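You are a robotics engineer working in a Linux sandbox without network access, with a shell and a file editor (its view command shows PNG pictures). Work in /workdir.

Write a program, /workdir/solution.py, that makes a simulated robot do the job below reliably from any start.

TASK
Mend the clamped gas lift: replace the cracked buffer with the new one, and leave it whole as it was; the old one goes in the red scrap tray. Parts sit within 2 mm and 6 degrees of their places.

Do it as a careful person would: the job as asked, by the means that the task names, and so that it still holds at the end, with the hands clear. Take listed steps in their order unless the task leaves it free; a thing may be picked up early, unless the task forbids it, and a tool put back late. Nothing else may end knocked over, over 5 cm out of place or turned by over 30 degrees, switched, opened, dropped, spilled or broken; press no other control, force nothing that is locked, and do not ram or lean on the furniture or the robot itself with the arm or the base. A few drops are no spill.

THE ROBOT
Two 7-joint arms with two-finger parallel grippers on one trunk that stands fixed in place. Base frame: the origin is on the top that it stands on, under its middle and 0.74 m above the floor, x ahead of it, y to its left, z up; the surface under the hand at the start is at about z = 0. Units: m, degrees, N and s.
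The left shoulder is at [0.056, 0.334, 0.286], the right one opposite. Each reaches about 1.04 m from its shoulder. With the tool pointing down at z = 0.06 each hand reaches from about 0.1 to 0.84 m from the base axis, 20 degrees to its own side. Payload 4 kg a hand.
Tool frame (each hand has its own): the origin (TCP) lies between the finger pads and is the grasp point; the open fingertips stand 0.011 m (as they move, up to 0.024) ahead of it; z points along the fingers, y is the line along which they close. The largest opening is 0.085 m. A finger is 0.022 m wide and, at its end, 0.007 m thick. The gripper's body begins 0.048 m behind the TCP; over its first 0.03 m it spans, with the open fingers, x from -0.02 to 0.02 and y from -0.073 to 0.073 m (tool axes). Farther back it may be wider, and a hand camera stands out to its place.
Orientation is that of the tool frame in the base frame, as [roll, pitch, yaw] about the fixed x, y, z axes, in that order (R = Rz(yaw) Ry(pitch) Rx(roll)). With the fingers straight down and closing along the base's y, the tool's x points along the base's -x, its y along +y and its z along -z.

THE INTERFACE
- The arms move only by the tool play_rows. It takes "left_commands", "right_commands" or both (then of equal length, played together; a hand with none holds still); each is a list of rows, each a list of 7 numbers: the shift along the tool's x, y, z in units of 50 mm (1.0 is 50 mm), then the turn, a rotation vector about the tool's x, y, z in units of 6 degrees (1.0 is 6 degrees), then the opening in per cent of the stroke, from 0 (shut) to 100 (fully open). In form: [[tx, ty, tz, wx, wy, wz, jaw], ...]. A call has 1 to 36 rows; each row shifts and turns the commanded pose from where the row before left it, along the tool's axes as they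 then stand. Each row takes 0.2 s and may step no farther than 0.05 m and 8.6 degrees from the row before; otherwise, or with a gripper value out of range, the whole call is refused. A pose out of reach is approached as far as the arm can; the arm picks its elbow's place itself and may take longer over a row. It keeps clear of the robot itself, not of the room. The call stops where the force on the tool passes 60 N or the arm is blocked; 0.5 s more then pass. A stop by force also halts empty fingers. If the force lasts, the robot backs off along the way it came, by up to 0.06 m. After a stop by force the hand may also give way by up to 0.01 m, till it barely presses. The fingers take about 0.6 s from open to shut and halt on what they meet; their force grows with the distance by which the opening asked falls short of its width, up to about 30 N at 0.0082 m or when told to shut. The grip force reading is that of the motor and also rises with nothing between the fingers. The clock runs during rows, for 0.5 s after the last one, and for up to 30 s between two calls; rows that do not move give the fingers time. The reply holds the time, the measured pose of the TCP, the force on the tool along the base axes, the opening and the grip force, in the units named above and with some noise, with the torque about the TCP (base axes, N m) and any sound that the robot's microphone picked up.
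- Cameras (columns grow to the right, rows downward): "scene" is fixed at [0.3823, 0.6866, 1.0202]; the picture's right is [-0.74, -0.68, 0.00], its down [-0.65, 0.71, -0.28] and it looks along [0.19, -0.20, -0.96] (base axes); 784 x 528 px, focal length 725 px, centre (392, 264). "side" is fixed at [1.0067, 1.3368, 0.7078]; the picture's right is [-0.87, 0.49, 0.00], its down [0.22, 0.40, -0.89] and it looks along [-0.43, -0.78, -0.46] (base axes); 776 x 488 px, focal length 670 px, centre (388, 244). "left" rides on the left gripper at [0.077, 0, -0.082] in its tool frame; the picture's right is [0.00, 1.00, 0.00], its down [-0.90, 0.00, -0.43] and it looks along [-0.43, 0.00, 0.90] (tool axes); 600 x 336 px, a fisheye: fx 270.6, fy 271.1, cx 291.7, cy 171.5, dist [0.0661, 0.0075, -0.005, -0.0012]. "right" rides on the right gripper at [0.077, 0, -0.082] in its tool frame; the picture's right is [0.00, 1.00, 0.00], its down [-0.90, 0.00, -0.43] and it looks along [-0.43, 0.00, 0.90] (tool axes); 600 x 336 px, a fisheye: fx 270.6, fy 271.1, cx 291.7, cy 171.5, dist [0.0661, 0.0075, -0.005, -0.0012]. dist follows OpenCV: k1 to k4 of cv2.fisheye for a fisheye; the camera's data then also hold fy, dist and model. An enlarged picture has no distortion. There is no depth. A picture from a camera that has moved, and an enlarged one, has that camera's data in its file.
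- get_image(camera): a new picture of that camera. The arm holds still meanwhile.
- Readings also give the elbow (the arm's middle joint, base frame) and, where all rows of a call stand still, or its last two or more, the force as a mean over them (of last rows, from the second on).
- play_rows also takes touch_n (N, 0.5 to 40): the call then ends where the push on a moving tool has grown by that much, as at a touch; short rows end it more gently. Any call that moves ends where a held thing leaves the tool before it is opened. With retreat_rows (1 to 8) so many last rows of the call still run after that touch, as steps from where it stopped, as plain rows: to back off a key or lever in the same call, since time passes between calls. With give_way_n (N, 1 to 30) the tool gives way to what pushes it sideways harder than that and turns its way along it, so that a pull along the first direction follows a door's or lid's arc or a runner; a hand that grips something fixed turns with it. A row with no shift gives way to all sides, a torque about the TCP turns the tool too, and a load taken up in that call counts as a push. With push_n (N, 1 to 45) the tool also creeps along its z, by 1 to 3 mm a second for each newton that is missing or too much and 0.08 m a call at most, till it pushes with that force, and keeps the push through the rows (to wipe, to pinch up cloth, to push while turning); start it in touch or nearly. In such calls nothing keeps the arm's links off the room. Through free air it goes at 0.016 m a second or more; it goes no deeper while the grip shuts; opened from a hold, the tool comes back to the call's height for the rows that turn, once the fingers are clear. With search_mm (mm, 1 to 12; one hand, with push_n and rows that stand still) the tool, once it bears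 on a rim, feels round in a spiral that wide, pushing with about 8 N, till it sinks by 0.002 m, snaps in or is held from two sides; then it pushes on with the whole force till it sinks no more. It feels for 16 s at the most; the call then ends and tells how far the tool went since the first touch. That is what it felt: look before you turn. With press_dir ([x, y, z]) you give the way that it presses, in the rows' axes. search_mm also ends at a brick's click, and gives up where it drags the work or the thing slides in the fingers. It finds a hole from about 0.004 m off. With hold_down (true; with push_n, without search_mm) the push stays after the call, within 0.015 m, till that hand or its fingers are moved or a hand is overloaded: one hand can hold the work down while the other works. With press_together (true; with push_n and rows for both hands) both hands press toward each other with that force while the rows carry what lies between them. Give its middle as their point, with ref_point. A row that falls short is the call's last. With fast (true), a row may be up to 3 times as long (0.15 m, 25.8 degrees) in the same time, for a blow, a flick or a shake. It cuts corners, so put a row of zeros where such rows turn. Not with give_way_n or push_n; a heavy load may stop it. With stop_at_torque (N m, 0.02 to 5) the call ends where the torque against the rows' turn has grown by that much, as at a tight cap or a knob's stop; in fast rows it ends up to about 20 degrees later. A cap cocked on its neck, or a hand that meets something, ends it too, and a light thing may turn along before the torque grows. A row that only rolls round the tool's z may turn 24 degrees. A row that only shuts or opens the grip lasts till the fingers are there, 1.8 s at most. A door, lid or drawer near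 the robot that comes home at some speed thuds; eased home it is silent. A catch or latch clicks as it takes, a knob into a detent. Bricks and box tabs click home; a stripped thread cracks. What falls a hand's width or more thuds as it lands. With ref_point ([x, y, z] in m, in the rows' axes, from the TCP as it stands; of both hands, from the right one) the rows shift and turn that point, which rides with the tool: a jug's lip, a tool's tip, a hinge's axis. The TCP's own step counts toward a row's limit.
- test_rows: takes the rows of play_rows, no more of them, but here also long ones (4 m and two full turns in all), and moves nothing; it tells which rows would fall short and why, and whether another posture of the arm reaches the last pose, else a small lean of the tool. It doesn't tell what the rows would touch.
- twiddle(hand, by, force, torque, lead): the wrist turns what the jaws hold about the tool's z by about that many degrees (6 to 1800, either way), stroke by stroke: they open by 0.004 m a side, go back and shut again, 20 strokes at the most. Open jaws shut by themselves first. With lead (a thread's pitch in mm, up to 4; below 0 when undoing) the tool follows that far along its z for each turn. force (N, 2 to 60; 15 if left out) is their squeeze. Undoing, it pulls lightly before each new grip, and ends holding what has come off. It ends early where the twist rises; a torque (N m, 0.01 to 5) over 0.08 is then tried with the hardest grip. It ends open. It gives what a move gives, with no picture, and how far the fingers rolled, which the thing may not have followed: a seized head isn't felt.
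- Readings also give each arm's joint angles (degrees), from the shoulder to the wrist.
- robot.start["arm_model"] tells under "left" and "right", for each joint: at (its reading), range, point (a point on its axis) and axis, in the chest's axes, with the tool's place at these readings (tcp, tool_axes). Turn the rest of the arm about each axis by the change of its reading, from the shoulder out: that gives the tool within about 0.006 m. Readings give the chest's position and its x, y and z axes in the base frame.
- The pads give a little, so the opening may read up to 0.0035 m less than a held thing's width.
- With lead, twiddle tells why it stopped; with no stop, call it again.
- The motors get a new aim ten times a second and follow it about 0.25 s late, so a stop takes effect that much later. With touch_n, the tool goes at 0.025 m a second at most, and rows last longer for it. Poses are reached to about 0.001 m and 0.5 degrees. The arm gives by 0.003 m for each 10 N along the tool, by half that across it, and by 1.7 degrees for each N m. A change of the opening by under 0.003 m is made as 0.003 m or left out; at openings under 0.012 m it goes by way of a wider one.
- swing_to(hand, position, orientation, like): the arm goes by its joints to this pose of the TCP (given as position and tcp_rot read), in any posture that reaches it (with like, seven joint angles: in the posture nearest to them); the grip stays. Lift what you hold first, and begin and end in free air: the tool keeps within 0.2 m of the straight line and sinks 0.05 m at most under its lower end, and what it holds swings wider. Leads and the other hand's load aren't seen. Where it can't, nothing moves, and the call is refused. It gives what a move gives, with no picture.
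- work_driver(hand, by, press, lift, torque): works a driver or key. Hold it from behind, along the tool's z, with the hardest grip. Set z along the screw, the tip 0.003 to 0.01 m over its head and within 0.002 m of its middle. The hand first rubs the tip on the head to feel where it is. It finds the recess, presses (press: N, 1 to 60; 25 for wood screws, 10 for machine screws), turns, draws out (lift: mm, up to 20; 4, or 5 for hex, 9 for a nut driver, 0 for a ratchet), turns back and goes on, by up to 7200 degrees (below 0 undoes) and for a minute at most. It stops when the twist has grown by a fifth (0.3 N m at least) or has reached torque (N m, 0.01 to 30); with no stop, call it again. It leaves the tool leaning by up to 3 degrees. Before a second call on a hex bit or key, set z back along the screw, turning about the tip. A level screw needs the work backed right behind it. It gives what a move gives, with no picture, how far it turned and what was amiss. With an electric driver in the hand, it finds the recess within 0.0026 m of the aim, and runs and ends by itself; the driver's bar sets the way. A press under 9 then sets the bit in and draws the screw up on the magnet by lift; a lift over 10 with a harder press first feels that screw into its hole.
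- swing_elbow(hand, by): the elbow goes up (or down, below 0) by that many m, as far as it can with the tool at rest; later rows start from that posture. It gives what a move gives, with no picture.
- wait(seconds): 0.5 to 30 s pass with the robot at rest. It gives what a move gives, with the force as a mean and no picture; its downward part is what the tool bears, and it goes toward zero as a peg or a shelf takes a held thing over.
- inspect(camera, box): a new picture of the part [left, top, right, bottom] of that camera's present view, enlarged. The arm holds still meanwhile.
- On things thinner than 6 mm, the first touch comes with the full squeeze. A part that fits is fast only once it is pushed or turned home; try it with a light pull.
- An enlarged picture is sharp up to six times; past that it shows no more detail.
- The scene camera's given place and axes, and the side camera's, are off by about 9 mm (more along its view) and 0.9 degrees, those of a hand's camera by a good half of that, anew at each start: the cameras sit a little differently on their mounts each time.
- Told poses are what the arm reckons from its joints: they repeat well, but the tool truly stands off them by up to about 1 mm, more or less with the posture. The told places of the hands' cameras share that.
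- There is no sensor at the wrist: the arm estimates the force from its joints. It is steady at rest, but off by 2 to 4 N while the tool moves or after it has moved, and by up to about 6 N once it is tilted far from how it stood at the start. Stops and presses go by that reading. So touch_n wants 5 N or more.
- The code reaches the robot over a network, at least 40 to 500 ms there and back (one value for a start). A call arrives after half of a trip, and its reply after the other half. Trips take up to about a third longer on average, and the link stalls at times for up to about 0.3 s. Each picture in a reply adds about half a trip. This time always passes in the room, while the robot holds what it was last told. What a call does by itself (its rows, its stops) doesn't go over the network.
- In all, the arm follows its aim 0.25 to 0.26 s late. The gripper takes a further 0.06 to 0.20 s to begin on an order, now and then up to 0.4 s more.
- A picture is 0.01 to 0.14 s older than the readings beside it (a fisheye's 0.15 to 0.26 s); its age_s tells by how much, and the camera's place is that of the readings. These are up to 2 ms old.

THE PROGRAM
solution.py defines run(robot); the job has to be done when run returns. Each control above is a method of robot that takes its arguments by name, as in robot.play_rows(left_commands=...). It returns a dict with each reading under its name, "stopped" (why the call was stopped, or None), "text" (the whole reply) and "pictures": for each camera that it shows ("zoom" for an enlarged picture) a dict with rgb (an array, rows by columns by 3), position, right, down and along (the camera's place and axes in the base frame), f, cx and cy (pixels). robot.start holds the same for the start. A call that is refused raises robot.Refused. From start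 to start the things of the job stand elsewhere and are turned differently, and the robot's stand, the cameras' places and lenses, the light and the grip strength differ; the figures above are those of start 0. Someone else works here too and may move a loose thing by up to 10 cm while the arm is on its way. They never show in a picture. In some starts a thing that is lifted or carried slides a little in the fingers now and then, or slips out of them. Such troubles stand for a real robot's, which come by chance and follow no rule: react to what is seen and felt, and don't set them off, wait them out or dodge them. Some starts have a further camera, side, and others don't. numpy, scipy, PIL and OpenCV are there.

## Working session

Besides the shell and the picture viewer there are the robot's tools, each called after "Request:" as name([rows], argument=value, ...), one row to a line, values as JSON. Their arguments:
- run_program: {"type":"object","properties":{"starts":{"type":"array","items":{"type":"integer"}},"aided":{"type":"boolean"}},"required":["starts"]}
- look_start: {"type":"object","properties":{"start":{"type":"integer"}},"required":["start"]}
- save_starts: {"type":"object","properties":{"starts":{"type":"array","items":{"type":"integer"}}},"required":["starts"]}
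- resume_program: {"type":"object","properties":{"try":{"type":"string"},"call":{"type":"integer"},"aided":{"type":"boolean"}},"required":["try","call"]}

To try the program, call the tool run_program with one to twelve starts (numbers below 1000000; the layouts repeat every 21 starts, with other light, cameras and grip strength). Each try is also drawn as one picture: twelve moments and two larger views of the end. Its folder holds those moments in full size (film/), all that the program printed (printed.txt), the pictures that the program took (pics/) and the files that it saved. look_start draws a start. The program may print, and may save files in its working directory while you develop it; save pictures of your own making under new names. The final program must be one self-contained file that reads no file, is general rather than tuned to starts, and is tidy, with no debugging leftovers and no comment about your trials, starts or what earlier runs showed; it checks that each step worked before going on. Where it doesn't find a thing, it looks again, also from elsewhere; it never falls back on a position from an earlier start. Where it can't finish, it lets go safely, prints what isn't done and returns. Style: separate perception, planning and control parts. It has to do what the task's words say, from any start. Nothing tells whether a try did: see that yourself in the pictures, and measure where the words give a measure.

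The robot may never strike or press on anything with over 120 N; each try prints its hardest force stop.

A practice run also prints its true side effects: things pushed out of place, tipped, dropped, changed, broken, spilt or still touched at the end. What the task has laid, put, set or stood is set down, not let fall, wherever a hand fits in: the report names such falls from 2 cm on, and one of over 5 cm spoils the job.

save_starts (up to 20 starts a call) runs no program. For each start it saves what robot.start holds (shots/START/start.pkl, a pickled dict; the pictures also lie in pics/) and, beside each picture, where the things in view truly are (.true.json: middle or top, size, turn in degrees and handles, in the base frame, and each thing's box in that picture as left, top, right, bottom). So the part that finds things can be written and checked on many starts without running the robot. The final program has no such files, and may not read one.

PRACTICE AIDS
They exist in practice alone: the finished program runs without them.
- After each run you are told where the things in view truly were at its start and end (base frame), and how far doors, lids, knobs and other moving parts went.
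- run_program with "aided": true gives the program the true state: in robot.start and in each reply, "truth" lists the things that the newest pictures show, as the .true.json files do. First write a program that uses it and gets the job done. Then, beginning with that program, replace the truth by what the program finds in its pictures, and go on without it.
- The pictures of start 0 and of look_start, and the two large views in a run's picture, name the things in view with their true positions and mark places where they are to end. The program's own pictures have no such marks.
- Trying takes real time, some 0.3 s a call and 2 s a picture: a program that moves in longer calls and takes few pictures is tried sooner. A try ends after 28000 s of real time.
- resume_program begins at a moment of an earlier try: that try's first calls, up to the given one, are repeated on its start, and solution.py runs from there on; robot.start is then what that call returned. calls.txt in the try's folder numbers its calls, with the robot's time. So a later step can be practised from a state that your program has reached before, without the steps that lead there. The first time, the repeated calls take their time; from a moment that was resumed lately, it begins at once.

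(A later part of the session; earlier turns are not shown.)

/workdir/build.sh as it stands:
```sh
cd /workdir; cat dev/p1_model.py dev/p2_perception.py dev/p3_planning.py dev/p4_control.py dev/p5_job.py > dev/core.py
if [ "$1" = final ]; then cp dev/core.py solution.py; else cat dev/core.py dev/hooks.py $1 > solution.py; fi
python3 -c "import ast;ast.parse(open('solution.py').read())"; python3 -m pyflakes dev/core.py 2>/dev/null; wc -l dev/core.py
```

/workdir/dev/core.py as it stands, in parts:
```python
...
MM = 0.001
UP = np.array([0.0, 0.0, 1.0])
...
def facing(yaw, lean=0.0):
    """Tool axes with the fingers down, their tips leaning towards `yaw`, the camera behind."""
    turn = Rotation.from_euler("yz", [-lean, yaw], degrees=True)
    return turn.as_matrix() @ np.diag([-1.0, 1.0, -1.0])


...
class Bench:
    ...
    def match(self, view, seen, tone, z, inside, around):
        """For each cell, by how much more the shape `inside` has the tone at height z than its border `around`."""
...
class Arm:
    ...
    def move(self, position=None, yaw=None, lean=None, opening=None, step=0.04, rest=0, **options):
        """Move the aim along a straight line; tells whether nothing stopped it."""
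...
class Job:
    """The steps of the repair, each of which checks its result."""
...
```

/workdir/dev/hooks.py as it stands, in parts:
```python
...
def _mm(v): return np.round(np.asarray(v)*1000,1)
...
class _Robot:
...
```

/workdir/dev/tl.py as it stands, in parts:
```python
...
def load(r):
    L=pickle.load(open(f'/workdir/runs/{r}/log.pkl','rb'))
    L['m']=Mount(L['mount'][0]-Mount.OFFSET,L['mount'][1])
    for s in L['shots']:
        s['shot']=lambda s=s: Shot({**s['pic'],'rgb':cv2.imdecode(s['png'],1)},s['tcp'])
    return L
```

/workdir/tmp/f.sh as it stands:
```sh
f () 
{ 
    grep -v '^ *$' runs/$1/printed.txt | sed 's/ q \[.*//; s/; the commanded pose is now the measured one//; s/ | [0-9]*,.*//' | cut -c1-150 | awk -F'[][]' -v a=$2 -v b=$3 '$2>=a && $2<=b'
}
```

```bash
cd /workdir; grep -v '^ *$' $(ls -d runs/* | tail -1)/printed.txt | cut -c1-420
```

```text
start p [708.3 508.3 185.7] F [-1.7, 0.9, -0.7] w 0.0204 g 17.4 [('bear', [708.0, 508.0, 158.0], -119.0, 0), ('ball', [708.0, 508.0, 162.0], -119.0, 0)]
up p [708.7 508.2 190.1] F [-1.9, -0.2, -0.3] w 0.0204 g 18.1 [('bear', [708.0, 508.0, 163.0], -119.0, 0), ('ball', [708.0, 508.0, 167.0], -119.0, 0)]
side[0, 2, 0] p [708.8 509.1 190.4] F [-2.0, -2.5, 0.1] w 0.0204 g 17.6 [('bear', [708.0, 509.0, 163.0], -119.0, 0), ('ball', [708.0, 509.0, 167.0], -119.0, 1)]
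side[0, -2, 0] p [707.9 506.9 190.9] F [-0.7, 2.6, 0.3] w 0.0204 g 17.5 [('bear', [707.0, 507.0, 164.0], -119.0, 1), ('ball', [707.0, 507.0, 168.0], -119.0, 1)]
side[0, 0, 0] p [708.1 508.4 189.9] F [-1.2, -1.1, -0.1] w 0.0204 g 17.3 [('bear', [708.0, 509.0, 163.0], -119.0, 0), ('ball', [708.0, 509.0, 167.0], -119.0, 1)]
side[-2, 0, 0] p [709.6 508.7 190.7] F [-4.0, -1.1, 1.2] w 0.0204 g 17.3 [('bear', [709.0, 509.0, 164.0], -119.0, 0), ('ball', [709.0, 509.0, 168.0], -119.0, 1)]
side[2, 0, 0] p [707.1 508.5 191.2] F [0.8, -0.8, 1.5] w 0.0204 g 17.8 [('bear', [707.0, 509.0, 164.0], -119.0, 1), ('ball', [706.0, 509.0, 168.0], -119.0, 1)]
```

Request:
resume_program(try="031_start15", call=91, aided=true)

```text
start 15: the program ran to its end; ended at 210 s after 14 calls; force stops 0; side effects: gl cage is still touched; picture: runs/045_start15/film.png
truly, at the start (base frame, m): new buffer middle [0.494, 0.481, 0.008], turned -172.0 degrees; outer sleeve middle [0.708, 0.508, 0.094], turned -135.0 degrees; copper washer middle [0.708, 0.508, 0.153], turned -135.0 degrees; retaining cap middle [0.708, 0.508, 0.163], turned -135.0 degrees; scrap tray top [0.581, 0.409, 0.004], turned -68.0 degrees
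truly, at the end (base frame, m): new buffer middle [0.494, 0.481, 0.008], turned -172.0 degrees; bearing race middle [0.707, 0.508, 0.162], turned -135.0 degrees; ball cage middle [0.707, 0.508, 0.166], turned -135.0 degrees; bearing race middle [0.46, 0.429, 0.002], turned 104.0 degrees; outer sleeve middle [0.424, 0.296, 0.058], turned -156.0 degrees; copper washer middle [0.514, 0.296, 0.001], turned 146.0 degrees; retaining cap middle [0.568, 0.537, 0.007], turned 141.0 degrees; cracked buffer middle [0.708, 0.508, 0.123], turned -135.0 degrees; scrap tray top [0.581, 0.409, 0.004], turned -68.0 degrees; red scrap tray middle [0.581, 0.409, 0.013], turned -68.0 degrees; leaflet middle [0.73, 0.265, 0.133], turned -137.0 degrees
```

```bash
cd /workdir; grep -v '^ *$' $(ls -d runs/* | tail -1)/printed.txt | cut -c1-420
```

```text
start p [708.2 508.  186.7] F [-1.2, -0.2, -0.8] w 0.0215 g 17.5 [('bear', [708.0, 508.0, 158.0], -135.0, 0), ('ball', [708.0, 508.0, 162.0], -135.0, 0)]
up p [708.5 507.9 190.7] F [0.7, 0.6, -1.6] w 0.0215 g 18.1 [('bear', [708.0, 508.0, 162.0], -135.0, 1), ('ball', [708.0, 508.0, 166.0], -135.0, 0)]
side[0, 2, 0] p [708.7 508.5 190.5] F [-2.0, -2.0, -0.6] w 0.0215 g 17.9 [('bear', [708.0, 509.0, 162.0], -135.0, 1), ('ball', [708.0, 509.0, 166.0], -135.0, 1)]
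side[0, -2, 0] p [708.3 507.8 190.1] F [0.8, 1.7, -0.3] w 0.0215 g 18.3 [('bear', [708.0, 508.0, 162.0], -135.0, 0), ('ball', [708.0, 508.0, 166.0], -135.0, 0)]
side[0, 0, 0] p [708.5 507.9 190.2] F [0.2, 0.3, 0.1] w 0.0215 g 18.2 [('bear', [708.0, 508.0, 162.0], -135.0, 0), ('ball', [708.0, 508.0, 166.0], -135.0, 0)]
side[-2, 0, 0] p [709. 508. 190.] F [-3.7, -0.1, 0.2] w 0.0215 g 18.1 [('bear', [708.0, 508.0, 162.0], -135.0, 1), ('ball', [708.0, 508.0, 165.0], -135.0, 1)]
side[2, 0, 0] p [708.  508.4 190.6] F [3.8, 0.6, -1.1] w 0.0215 g 17.5 [('bear', [707.0, 508.0, 162.0], -135.0, 1), ('ball', [707.0, 508.0, 166.0], -135.0, 1)]
```

```bash
cd /workdir; . tmp/f.sh; f 031_start15 80 106; for r in 033_start5 034_start5 035_start5 036_start6 037_start12; do echo $r; grep -v '^ *$' runs/$r/printed.txt | cut -c1-220 | head -14; done; ls runs/031_start15/pics | head -60 | tr '\n' ' '
```

```text
[84]   set [460.4 428.    1.5] yaw -129 lean 0 room 12
[89] grip ball cage w 21.5 ask 19.1 g 18.2 z 160.7 settle [-0.2 -0.2 -0.1]/2
[91]   seat lower race False [-0.1  0.3] 0.23
[92] SETBACK in take_off : the lower race clings to the ball cage p [708.4 508.3 161. ] aim [708.4 508.  161.1] w 0.0215
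[92] RECOVER ball cage
[92]   seated dz [0.1 0.4 0.9] F [-0.9, 0.5, 1.8]
[96]   seat ball cage True [-0.2  0.3] 0.55
[102] grip ball cage w 21.5 ask 19.1 g 18.5 z 160.2 settle [-0.2  0.6  0.5]/4
[104]   seat lower race True [0.  0.3] 0.52
033_start5
before z 158.7 F [-0.7, 0.5, 1.3] w 0.0316 g 0.1 [('bear', np.float64(133.0), -135.0, 0), ('ball', np.float64(137.0), -135.0, 0)]
grip z 158.8 F [-0.7, 0.6, 1.3] w 0.0216 g 18.3 [('bear', np.float64(132.0), -135.0, 1), ('ball', np.float64(137.0), -135.0, 0)]
lift z 171.4 F [-0.7, 0.0, -0.1] w 0.0216 g 17.8 [('bear', np.float64(133.0), -135.0, 0), ('ball', np.float64(149.0), -135.0, 0)]
wait z 170.9 F [-0.7, -0.1, -0.1] w 0.0216 g 17.6 [('bear', np.float64(133.0), -135.0, 0), ('ball', np.float64(149.0), -135.0, 0)]
twist z 170.7 F [-0.7, -1.3, -0.2] w 0.0216 g 17.6 [('bear', np.float64(133.0), -135.0, 0), ('ball', np.float64(148.0), -134.0, 0)]
twist z 170.4 F [-1.5, 0.6, -1.7] w 0.0216 g 16.8 [('bear', np.float64(133.0), -135.0, 0), ('ball', np.float64(148.0), -133.0, 0)]
side[1.5, 0, 0] z 170.5 F [-3.8, -0.8, -1.0] w 0.0216 g 17.6 [('bear', np.float64(133.0), -135.0, 0), ('ball', np.float64(148.0), -132.0, 0)]
side[-1.5, 0, 0] z 170.2 F [-1.4, 0.0, -0.9] w 0.0204 g 14.7 [('bear', np.float64(133.0), -135.0, 0), ('ball', np.float64(148.0), -119.0, 0)]
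side[0, 1.5, 0] z 170.9 F [-5.7, -1.9, 0.2] w 0.0204 g 17.9 [('bear', np.float64(133.0), -135.0, 0), ('ball', np.float64(149.0), -119.0, 1)]
side[0, -1.5, 0] z 170.8 F [-4.7, 0.8, -0.5] w 0.0204 g 18.5 [('bear', np.float64(133.0), -135.0, 0), ('ball', np.float64(149.0), -119.0, 1)]
squeeze z 170.8 F [-5.2, -0.6, 0.0] w 0.0204 g 31.3 [('bear', np.float64(133.0), -135.0, 0), ('ball', np.float64(148.0), -119.0, 1)]
lean5 z 169.9 F [-4.2, -0.1, -0.4] w 0.0204 g 31.7 [('bear', np.float64(133.0), -135.0, 0), ('ball', np.float64(148.0), -119.0, 4)]
lean10 z 170.3 F [-3.6, 0.6, -0.3] w 0.0204 g 31.5 [('bear', np.float64(133.0), -135.0, 0), ('ball', np.float64(148.0), -119.0, 8)]
lean-5 z 171.6 F [-6.7, -0.9, 1.1] w 0.0204 g 31.6 [('bear', np.float64(133.0), -135.0, 0), ('ball', np.float64(149.0), -119.0, 7)]
034_start5
lift z 174.0 F [-0.7, -0.1, -1.4] w 0.0216 g 17.6 [('bear', 133.0, -135.0, 0), ('ball', 152.0, -134.0, 0)]
lift z 174.0 F [-1.4, 0.8, -0.4] w 0.0216 g 17.9 [('bear', 133.0, -135.0, 0), ('ball', 152.0, -133.0, 0)]
lift z 173.3 F [-2.2, -0.4, 0.3] w 0.0216 g 17.7 [('bear', 133.0, -135.0, 0), ('ball', 151.0, -130.0, 0)]
lift z 173.9 F [-1.5, -0.7, -0.8] w 0.0212 g 17.4 [('bear', 133.0, -135.0, 0), ('ball', 151.0, -129.0, 0)]
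lift z 174.1 F [-1.3, 0.7, -0.9] w 0.0204 g 4.8 [('bear', 133.0, -137.0, 0), ('ball', 152.0, -120.0, 0)]
lift z 173.5 F [-1.8, 1.1, -0.1] w 0.0204 g 16.8 [('bear', 133.0, -137.0, 0), ('ball', 151.0, -120.0, 0)]
lift z 173.8 F [-1.1, 0.1, -0.1] w 0.0204 g 4.3 [('bear', 133.0, -137.0, 0), ('ball', 151.0, -120.0, 0)]
lift z 174.3 F [-1.4, 1.4, 0.0] w 0.0204 g 17.3 [('bear', 133.0, -137.0, 0), ('ball', 152.0, -120.0, 0)]
lift z 173.7 F [-1.5, 0.3, -0.2] w 0.0204 g 17.7 [('bear', 133.0, -137.0, 0), ('ball', 151.0, -120.0, 0)]
lift z 173.9 F [-1.5, 1.1, -0.3] w 0.0204 g 17.1 [('bear', 133.0, -137.0, 0), ('ball', 151.0, -119.0, 1)]
035_start5
lift z 180.2 F [2.0, -0.5, 1.9] w 0.0216 g 17.7 [('bear', 154.0, -135.0, 1), ('ball', 158.0, -135.0, 1)]
   wait z 180.2 F [2.3, -0.5, 1.4] w 0.0216 g 17.9 [('bear', 154.0, -135.0, 1), ('ball', 158.0, -135.0, 1)]
   twist z 180.7 F [1.7, -0.4, -0.1] w 0.0216 g 18.0 [('bear', 133.0, -149.0, 2), ('ball', 158.0, -135.0, 1)]
lift z 180.3 F [-2.0, -0.3, -0.1] w 0.0216 g 18.1 [('bear', 133.0, -149.0, 1), ('ball', 158.0, -130.0, 1)]
lift z 181.1 F [-0.7, 0.1, -0.3] w 0.0212 g 17.4 [('bear', 133.0, -149.0, 2), ('ball', 159.0, -129.0, 1)]
036_start6
lift z 170.9 F [1.2, -0.3, 0.4] w 0.022 g 17.8 [('bear', 145.0, -136.0, 0), ('ball', 149.0, -136.0, 0)]
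   twist z 171.3 F [0.6, -0.1, 0.9] w 0.0217 g 18.1 [('bear', 133.0, -164.0, 0), ('ball', 149.0, -136.0, 0)]
037_start12
lift z 170.9 F [0.8, 0.8, 1.5] w 0.0216 g 17.9 [('bear', 144.0, -135.0, 0), ('ball', 148.0, -135.0, 0)]
   twist z 171.3 F [0.2, 0.0, 1.1] w 0.0216 g 18.9 [('bear', 143.0, -134.0, 10), ('ball', 148.0, -135.0, 0)]
   twist z 170.9 F [0.7, 1.7, 2.0] w 0.0216 g 18.3 [('bear', 133.0, -151.0, 0), ('ball', 148.0, -134.0, 0)]
000_left.json 000_left.png 000_right.json 000_right.png 000_scene.json 000_scene.png 000_side.json 000_side.png 002_left.json 002_left.png 003_zoom.json 003_zoom.png 006_zoom.json 006_zoom.png 010_zoom.json 010_zoom.png 012_zoom.json 012_zoom.png 015_zoom.json 015_zoom.png 017_zoom.json 017_zoom.png 020_zoom.json 020_zoom.png 029_left.json 029_left.png 032_left.json 032_left.png 034_left.json 034_left.png 051_left.json 051_left.png 069_left.json 069_left.png 084_zoom.json 084_zoom.png 099_zoom.json 099_zoom.png 103_left.json 103_left.png 117_zoom.json 117_zoom.png 123_zoom.json 123_zoom.png 132_zoom.json 132_zoom.png 135_left.json 135_left.png 151_zoom.json 151_zoom.png 154_left.json 154_left.png 169_left.json 169_left.png 178_left.json 178_left.png 179_zoom.json 179_zoom.png 182_left.json 182_left.png 
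```

```bash
cd /workdir; cat > dev/x1.py <<'E'

def run(robot):
    robot=_Robot(robot)
    job=Job(robot); arm=job.arm
    part=job.parts[4]; arm.opening=0.0191
    def tr(tag):
        r=robot.get_image(camera='left'); T=[t for t in r['truth'] if ('race' in t['name'] or 'cage' in t['name']) and t['centre'][2]>0.1]
        print(tag,'p',_mm(arm.position),'F',arm.reply['left_force'],'w',arm.width,'g',arm.reply['left_grasp_force'],[(t['name'][:4],np.round(np.array(t['centre'])*1000,2).tolist(),t.get('yaw'),t.get('tilt')) for t in T])
        return [t['centre'][2] for t in T]
    z=max(tr('start'))
    up=arm.aim+(0.1668-z)*UP
    arm.move(up,step=0.003,rest=1); tr('up')
    robot.inspect(camera='left',box=[242,150,342,250])
    for d in ([0,3,0],[0,5,0],[0,7,0],[0,-3,0],[0,-5,0],[0,-7,0],[0,0,0]):
        arm.move(up+facing(arm.yaw)@np.array(d)*MM,step=0.003,rest=1)
        if min(tr(f'side{d}'))<0.14: break
    print(' '*2500)
E
sh build.sh dev/x1.py
```

```text
1355 dev/core.py
```

Request:
resume_program(try="031_start5", call=137, aided=true)

```text
start 5: the program ran to its end; ended at 274 s after 19 calls; force stops 0; side effects: gl cage is still touched; picture: runs/046_start5/film.png
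truly, at the start (base frame, m): new buffer middle [0.48, 0.482, 0.008], turned 168.0 degrees; outer sleeve middle [0.708, 0.508, 0.094], turned -135.0 degrees; copper washer middle [0.708, 0.508, 0.153], turned -135.0 degrees; retaining cap middle [0.708, 0.508, 0.163], turned -135.0 degrees; scrap tray top [0.582, 0.401, 0.004], turned -130.0 degrees; red scrap tray middle [0.582, 0.401, 0.013], turned -130.0 degrees
truly, at the end (base frame, m): new buffer middle [0.48, 0.482, 0.008], turned 168.0 degrees; bearing race middle [0.708, 0.508, 0.163], turned -119.0 degrees; ball cage middle [0.708, 0.508, 0.167], turned -119.0 degrees; bearing race middle [0.466, 0.416, 0.002], turned 164.0 degrees; outer sleeve middle [0.419, 0.254, 0.058], turned -163.0 degrees; copper washer middle [0.491, 0.315, 0.001], turned 133.0 degrees; retaining cap middle [0.567, 0.536, 0.007], turned 141.0 degrees; cracked buffer middle [0.708, 0.508, 0.123], turned -135.0 degrees; scrap tray top [0.582, 0.401, 0.004], turned -130.0 degrees; red scrap tray middle [0.582, 0.401, 0.013], turned -130.0 degrees; leaflet middle [0.686, 0.275, 0.133], turned -135.0 degrees
```

```bash
cd /workdir; grep -v '^ *$' $(ls -d runs/* | tail -1)/printed.txt | cut -c1-420
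```

```text
start p [708.3 508.3 185.7] F [-1.7, 0.9, -0.7] w 0.0204 g 17.4 [('bear', [708.0, 508.0, 158.0], -119.0, 0), ('ball', [708.0, 508.0, 162.0], -119.0, 0)]
up p [708.6 508.2 189.6] F [-2.0, -0.1, -0.2] w 0.0204 g 18.1 [('bear', [708.0, 508.0, 162.0], -119.0, 0), ('ball', [708.0, 508.0, 166.0], -119.0, 0)]
side[0, 3, 0] p [708.6 509.6 191. ] F [-2.5, -2.8, 2.5] w 0.0204 g 17.9 [('bear', [708.0, 510.0, 164.0], -119.0, 0), ('ball', [708.0, 510.0, 168.0], -119.0, 1)]
side[0, 5, 0] p [709.  510.  191.1] F [-3.8, -5.5, 3.2] w 0.0204 g 17.5 [('bear', [708.0, 510.0, 164.0], -120.0, 1), ('ball', [708.0, 510.0, 168.0], -120.0, 1)]
side[0, 7, 0] p [708.8 516.1 191.5] F [-2.3, 0.5, 3.3] w 0.0204 g 17.4 [('bear', [708.0, 516.0, 164.0], -119.0, 1), ('ball', [708.0, 516.0, 168.0], -119.0, 1)]
side[0, -3, 0] p [708.3 507.6 188.9] F [1.4, 2.9, 1.2] w 0.0204 g 17.3 [('bear', [708.0, 508.0, 162.0], -119.0, 1), ('ball', [708.0, 508.0, 166.0], -119.0, 1)]
side[0, -5, 0] p [708.2 507.5 188.9] F [2.7, 4.5, 1.2] w 0.0204 g 17.5 [('bear', [708.0, 508.0, 162.0], -119.0, 1), ('ball', [708.0, 508.0, 166.0], -119.0, 1)]
side[0, -7, 0] p [708.2 507.2 189. ] F [4.3, 7.6, 0.7] w 0.0204 g 18.3 [('bear', [708.0, 508.0, 162.0], -119.0, 0), ('ball', [708.0, 508.0, 166.0], -119.0, 0)]
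side[0, 0, 0] p [708.2 507.9 189.9] F [-0.3, 0.7, 1.2] w 0.0204 g 17.4 [('bear', [708.0, 508.0, 163.0], -119.0, 1), ('ball', [708.0, 508.0, 167.0], -119.0, 1)]
```

Request:
resume_program(try="031_start15", call=91, aided=true)

```text
start 15: the program ran to its end; ended at 215 s after 19 calls; force stops 0; side effects: gl cage is still touched; picture: runs/047_start15/film.png
truly, at the start (base frame, m): new buffer middle [0.494, 0.481, 0.008], turned -172.0 degrees; outer sleeve middle [0.708, 0.508, 0.094], turned -135.0 degrees; copper washer middle [0.708, 0.508, 0.153], turned -135.0 degrees; retaining cap middle [0.708, 0.508, 0.163], turned -135.0 degrees; scrap tray top [0.581, 0.409, 0.004], turned -68.0 degrees
truly, at the end (base frame, m): new buffer middle [0.494, 0.481, 0.008], turned -172.0 degrees; bearing race middle [0.708, 0.508, 0.133], turned -136.0 degrees; ball cage middle [0.708, 0.508, 0.167], turned -132.0 degrees; bearing race middle [0.46, 0.429, 0.002], turned 104.0 degrees; outer sleeve middle [0.424, 0.296, 0.058], turned -156.0 degrees; copper washer middle [0.514, 0.296, 0.001], turned 146.0 degrees; retaining cap middle [0.568, 0.537, 0.007], turned 141.0 degrees; cracked buffer middle [0.708, 0.508, 0.123], turned -135.0 degrees; scrap tray top [0.581, 0.409, 0.004], turned -68.0 degrees; red scrap tray middle [0.581, 0.409, 0.013], turned -68.0 degrees; leaflet middle [0.73, 0.265, 0.133], turned -137.0 degrees
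```

```bash
cd /workdir; grep -v '^ *$' $(ls -d runs/* | tail -1)/printed.txt | cut -c1-420; ls $(ls -d runs/* | tail -1)/pics
```

```text
start p [708.2 508.  186.7] F [-1.2, -0.2, -0.8] w 0.0215 g 17.5 [('bear', [708.0, 508.0, 158.0], -135.0, 0), ('ball', [708.0, 508.0, 162.0], -135.0, 0)]
up p [708.5 507.9 191.4] F [-0.9, 0.1, -1.7] w 0.0215 g 18.1 [('bear', [708.0, 508.0, 163.0], -135.0, 1), ('ball', [708.0, 508.0, 167.0], -135.0, 0)]
side[0, 3, 0] p [708.7 509.1 191.6] F [-0.8, -2.8, -0.5] w 0.0215 g 17.9 [('bear', [708.0, 509.0, 163.0], -135.0, 1), ('ball', [708.0, 509.0, 167.0], -135.0, 1)]
side[0, 5, 0] p [708.9 509.6 192. ] F [-0.3, -4.7, 1.9] w 0.0215 g 18.0 [('bear', [708.0, 510.0, 164.0], -135.0, 1), ('ball', [708.0, 510.0, 168.0], -135.0, 1)]
side[0, 7, 0] p [708.8 516.7 192.5] F [0.6, -0.7, 0.4] w 0.0215 g 18.1 [('bear', [708.0, 516.0, 164.0], -135.0, 1), ('ball', [708.0, 516.0, 168.0], -135.0, 1)]
side[0, -3, 0] p [708.2 507.5 189.8] F [3.6, 4.4, -1.1] w 0.0215 g 18.0 [('bear', [708.0, 508.0, 162.0], -135.0, 1), ('ball', [708.0, 508.0, 166.0], -135.0, 1)]
side[0, -5, 0] p [708.  507.3 190.1] F [5.3, 6.7, -1.1] w 0.0215 g 17.8 [('bear', [708.0, 508.0, 162.0], -134.0, 1), ('ball', [708.0, 508.0, 166.0], -134.0, 1)]
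side[0, -7, 0] p [707.7 507.1 190.5] F [4.1, 7.3, 0.5] w 0.0215 g 17.8 [('bear', [708.0, 508.0, 161.0], -133.0, 19), ('ball', [707.0, 507.0, 167.0], -132.0, 2)]
side[0, 0, 0] p [708.3 508.1 191.2] F [0.3, -0.6, -0.5] w 0.0215 g 17.4 [('bear', [708.0, 508.0, 133.0], -136.0, 0), ('ball', [708.0, 508.0, 167.0], -132.0, 2)]
119_zoom.json
119_zoom.png
120_left.json
120_left.png
121_left.json
121_left.png
123_left.json
123_left.png
124_zoom.json
124_zoom.png
126_left.json
126_left.png
128_left.json
128_left.png
130_left.json
130_left.png
133_left.json
133_left.png
135_left.json
135_left.png
137_left.json
137_left.png
139_left.json
139_left.png
```

```bash
cd /workdir; cat > tmp/pk.py <<'E'
import re,glob,sys
for d in sorted(glob.glob('/workdir/runs/%s_*'%sys.argv[1])):
    L=[l for l in open(d+'/printed.txt') if l.strip()]
    out=[]
    for i,l in enumerate(L):
        m=re.match(r'\[(\d+)\] grip (.*?) w ([\d.]+) ask ([\d.]+) g ([\d.]+) z ([\d.]+)',l)
        if m and float(m[6])<40 and re.search(sys.argv[2],m[2]):
            res='ok'; w2=''
            for k in L[i+1:]:
                if re.match(r'\[\d+\] grip ',k): break
                g=re.search(r'grasp .* w ([\d.]+)',k)
                if g and not w2: w2=g[1]
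                if 'SETBACK' in k:
                    res='LOST+%d'%(int(re.match(r'\[(\d+)',k)[1])-int(m[1]))+' '+k.split(':')[1][:22]; break
            out.append(f'{m[2][:5]} {m[3]}>{w2} g{m[5]} {res}')
    print(d.split('/')[-1],' | '.join(out))
E
python3 tmp/pk.py '03[01]' 'race|cage'
```

```text
030_start1 lower 23.1>23.1 g16.8 ok | ball  21.6>21.6 g17.2 LOST+9  it left the fingers p | upper 24.8>24.8 g17.8 ok
030_start4 lower 24.7>24.7 g19.9 ok | ball  21.6>21.6 g40.7 ok | upper 24.4>24.4 g41.6 LOST+6  it left the fingers p
030_start5 
030_start7 lower 24.8>24.8 g19.0 ok | ball  21.8>21.8 g19.8 LOST+9  it left the fingers p | upper 24.8>24.8 g19.3 ok
030_start8 lower 24.8>24.8 g19.9 LOST+9  it left the fingers p | ball  21.6>21.6 g19.9 LOST+9  it left the fingers p | upper 24.8>24.8 g19.5 ok
030_start9 lower 24.4>24.4 g16.8 ok | ball  21.6>21.6 g17.3 ok | upper 23.2>23.2 g16.4 ok
031_start10 lower 24.8>24.5 g19.1 ok | ball  21.6>21.6 g16.6 ok | upper 23.0>23.0 g18.6 ok
031_start11 lower 24.8>24.8 g20.3 ok | ball  21.6>21.6 g19.9 ok | upper 24.4>24.4 g20.0 ok
031_start12 lower 24.4> g18.3 LOST+2  it left the fingers p | lower 23.2>23.2 g18.2 ok | ball  20.4>20.4 g18.6 ok | upper 24.9>24.9 g18.8 ok
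031_start13 lower 24.4>24.4 g17.9 LOST+23  the fingers didn't cl | ball  20.5> g18.4 LOST+2  it left the fingers p | ball  20.5>20.5 g19.2 ok | upper 24.8>24.8 g19.4 ok
031_start14 lower 24.5>24.5 g20.1 ok | ball  20.5>20.5 g10.6 ok | upper 23.0>23.0 g20.0 ok
031_start15 lower 24.4>24.4 g16.7 ok | ball  21.5>21.5 g17.3 LOST+23  the fingers didn't cl
031_start16 
031_start17 lower 24.8>24.8 g17.3 ok | ball  21.6>21.6 g16.8 LOST+21  the upper race isn't  | upper 24.5> g20.9 LOST+3  it left the fingers p
031_start18 lower 24.4>24.4 g18.1 ok | ball  21.6>21.6 g17.6 ok | upper 24.8>24.8 g18.3 ok
031_start19 lower 24.8>24.8 g18.4 ok | ball  21.6>21.6 g17.0 ok | upper 24.4>24.4 g18.6 ok
031_start5 
031_start6 lower 24.3>24.3 g17.3 ok | ball  21.7>21.7 g18.2 ok | upper 24.7>24.7 g17.5 ok
```

```bash
cd /workdir; cat > tmp/mv.py <<'E'
import pickle,glob,sys
import numpy as np
for d in sorted(glob.glob('/workdir/runs/%s_*'%sys.argv[1])):
    try: L=pickle.load(open(d+'/log.pkl','rb'))
    except Exception as e: continue
    last={}; out=[]
    for s in L['shots']:
        for t in s['truth'] or []:
            n=t['name']
            if n in('bearing race','scrap tray') or 'centre' not in t: continue
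            c=np.array(t['centre'])
            if n in last:
                p,k=last[n]
                if np.linalg.norm(c-p)>0.008 and c[2]<0.07 and p[2]<0.07 and abs(c[2]-p[2])<0.003 and not(n=='copper washer'):
                    out.append(f"{n} calls {k}-{s['n']} by {np.linalg.norm(c-p)*1000:.0f} ({s['why'][-3:]})")
            last[n]=(c,s['n'])
    print(d.split('/')[-1],out)
E
python3 tmp/mv.py '0[23]?'
```

```text
020_start0 []
022_start0 []
022_start1 []
022_start2 []
025_start1 []
025_start3 []
025_start4 []
025_start5 ["ball cage calls 104-117 by 72 (['find_tray', 'search_poses', 'survey'])"]
025_start6 []
025_start7 ["ball cage calls 176-179 by 78 (['fetch', 'recognise', 'close_look'])"]
030_start1 []
030_start4 []
030_start5 []
030_start7 []
030_start8 []
030_start9 []
031_start10 []
031_start11 []
031_start12 []
031_start13 []
031_start14 []
031_start15 []
031_start16 []
031_start17 []
031_start18 ["retaining cap calls 140-143 by 61 (['fetch', 'recognise', 'close_look'])"]
031_start19 []
031_start5 []
031_start6 ["new buffer calls 150-157 by 60 (['locate', 'search_poses', 'survey'])"]
```

```bash
cd /workdir; rm -rf tmp/dev_bak2; cp -r dev tmp/dev_bak2; grep -E 'grip|SETB' runs/031_start16/printed.txt | cut -c1-170 | head -30; cat runs/03[01]_*/printed.txt | grep -E '^\[[0-9]+\] grip' | sed -E 's/^\[[0-9]+\] grip (.*) w ([0-9.]+) ask.*/\1 \2/' | python3 -c "
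import sys,collections
d=collections.defaultdict(list)
for l in sys.stdin:
    a=l.rsplit(' ',1); d[a[0]].append(float(a[1]))
for k,v in d.items(): print(k,min(v),max(v),len(v))"
```

```text
[33] grip cap w 17.7 ask 0.0 g 21.8 z 182.3 settle [ 0.  -0.2  0. ]/2
[49] grip copper washer w 27.5 ask 24.2 g 5.9 z 173.2 settle [ 0.  -0.2 -0.3]/2
[64] grip sleeve w 49.6 ask 0.0 g 22.6 z 142.0 settle [ 0.1 -0.   0.6]/2
[76] grip upper race w 24.4 ask 21.7 g 5.7 z 161.3 settle [ 0.4  0.2 -0.4]/2
[79] SETBACK in move : it left the fingers p [671.7 472.7 207.3] aim [672.1 472.3 207. ] w 0.0232 q [  -3   50   28   50  -21   83 -147]
[87] SETBACK in close_on : the fingers didn't close on the upper race p [672.4 472.4 161. ] aim [672.4 472.3 160.6] w 0.0348 q [  -2   52   27   55  -22   77 -146]
[95] SETBACK in close_on : the fingers didn't close on the upper race p [672.  472.8 161.3] aim [672.1 472.5 160.7] w 0.0348 q [  -2   52   27   56  -22   77 -145]
[102] grip upper race w 23.2 ask 21.7 g 3.5 z 160.9 settle [-0.4 -0.2  0.1]/2
[105] SETBACK in move : it left the fingers p [671.5 472.4 207.4] aim [672.2 472.3 207. ] w 0.0232 q [  -3   50   28   50  -21   84 -147]
[112] grip upper race w 24.1 ask 21.7 g 3.8 z 161.0 settle [ 0.4 -0.3 -0.2]/2
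[115] SETBACK in move : it left the fingers p [671.6 473.3 207.5] aim [672.  472.6 207. ] w 0.0232 q [  -2   50   28   51  -21   83 -147]
[122] grip upper race w 24.1 ask 21.7 g 4.8 z 160.4 settle [-0.7 -0.8 -0.3]/2
[129] SETBACK in move : it left the fingers p [435.2 266.7  59.2] aim [436.2 266.4  59.7] w 0.0232 q [ 11  32   2 118  -2  30 -80]
cap 17.5 18.1 30
copper washer 25.7 28.0 44
sleeve 48.5 49.8 31
upper race 23.0 24.9 35
ball cage 20.4 22.0 41
lower race 23.1 24.9 33
cracked buffer 23.5 23.8 16
new buffer 17.2 19.6 16
```

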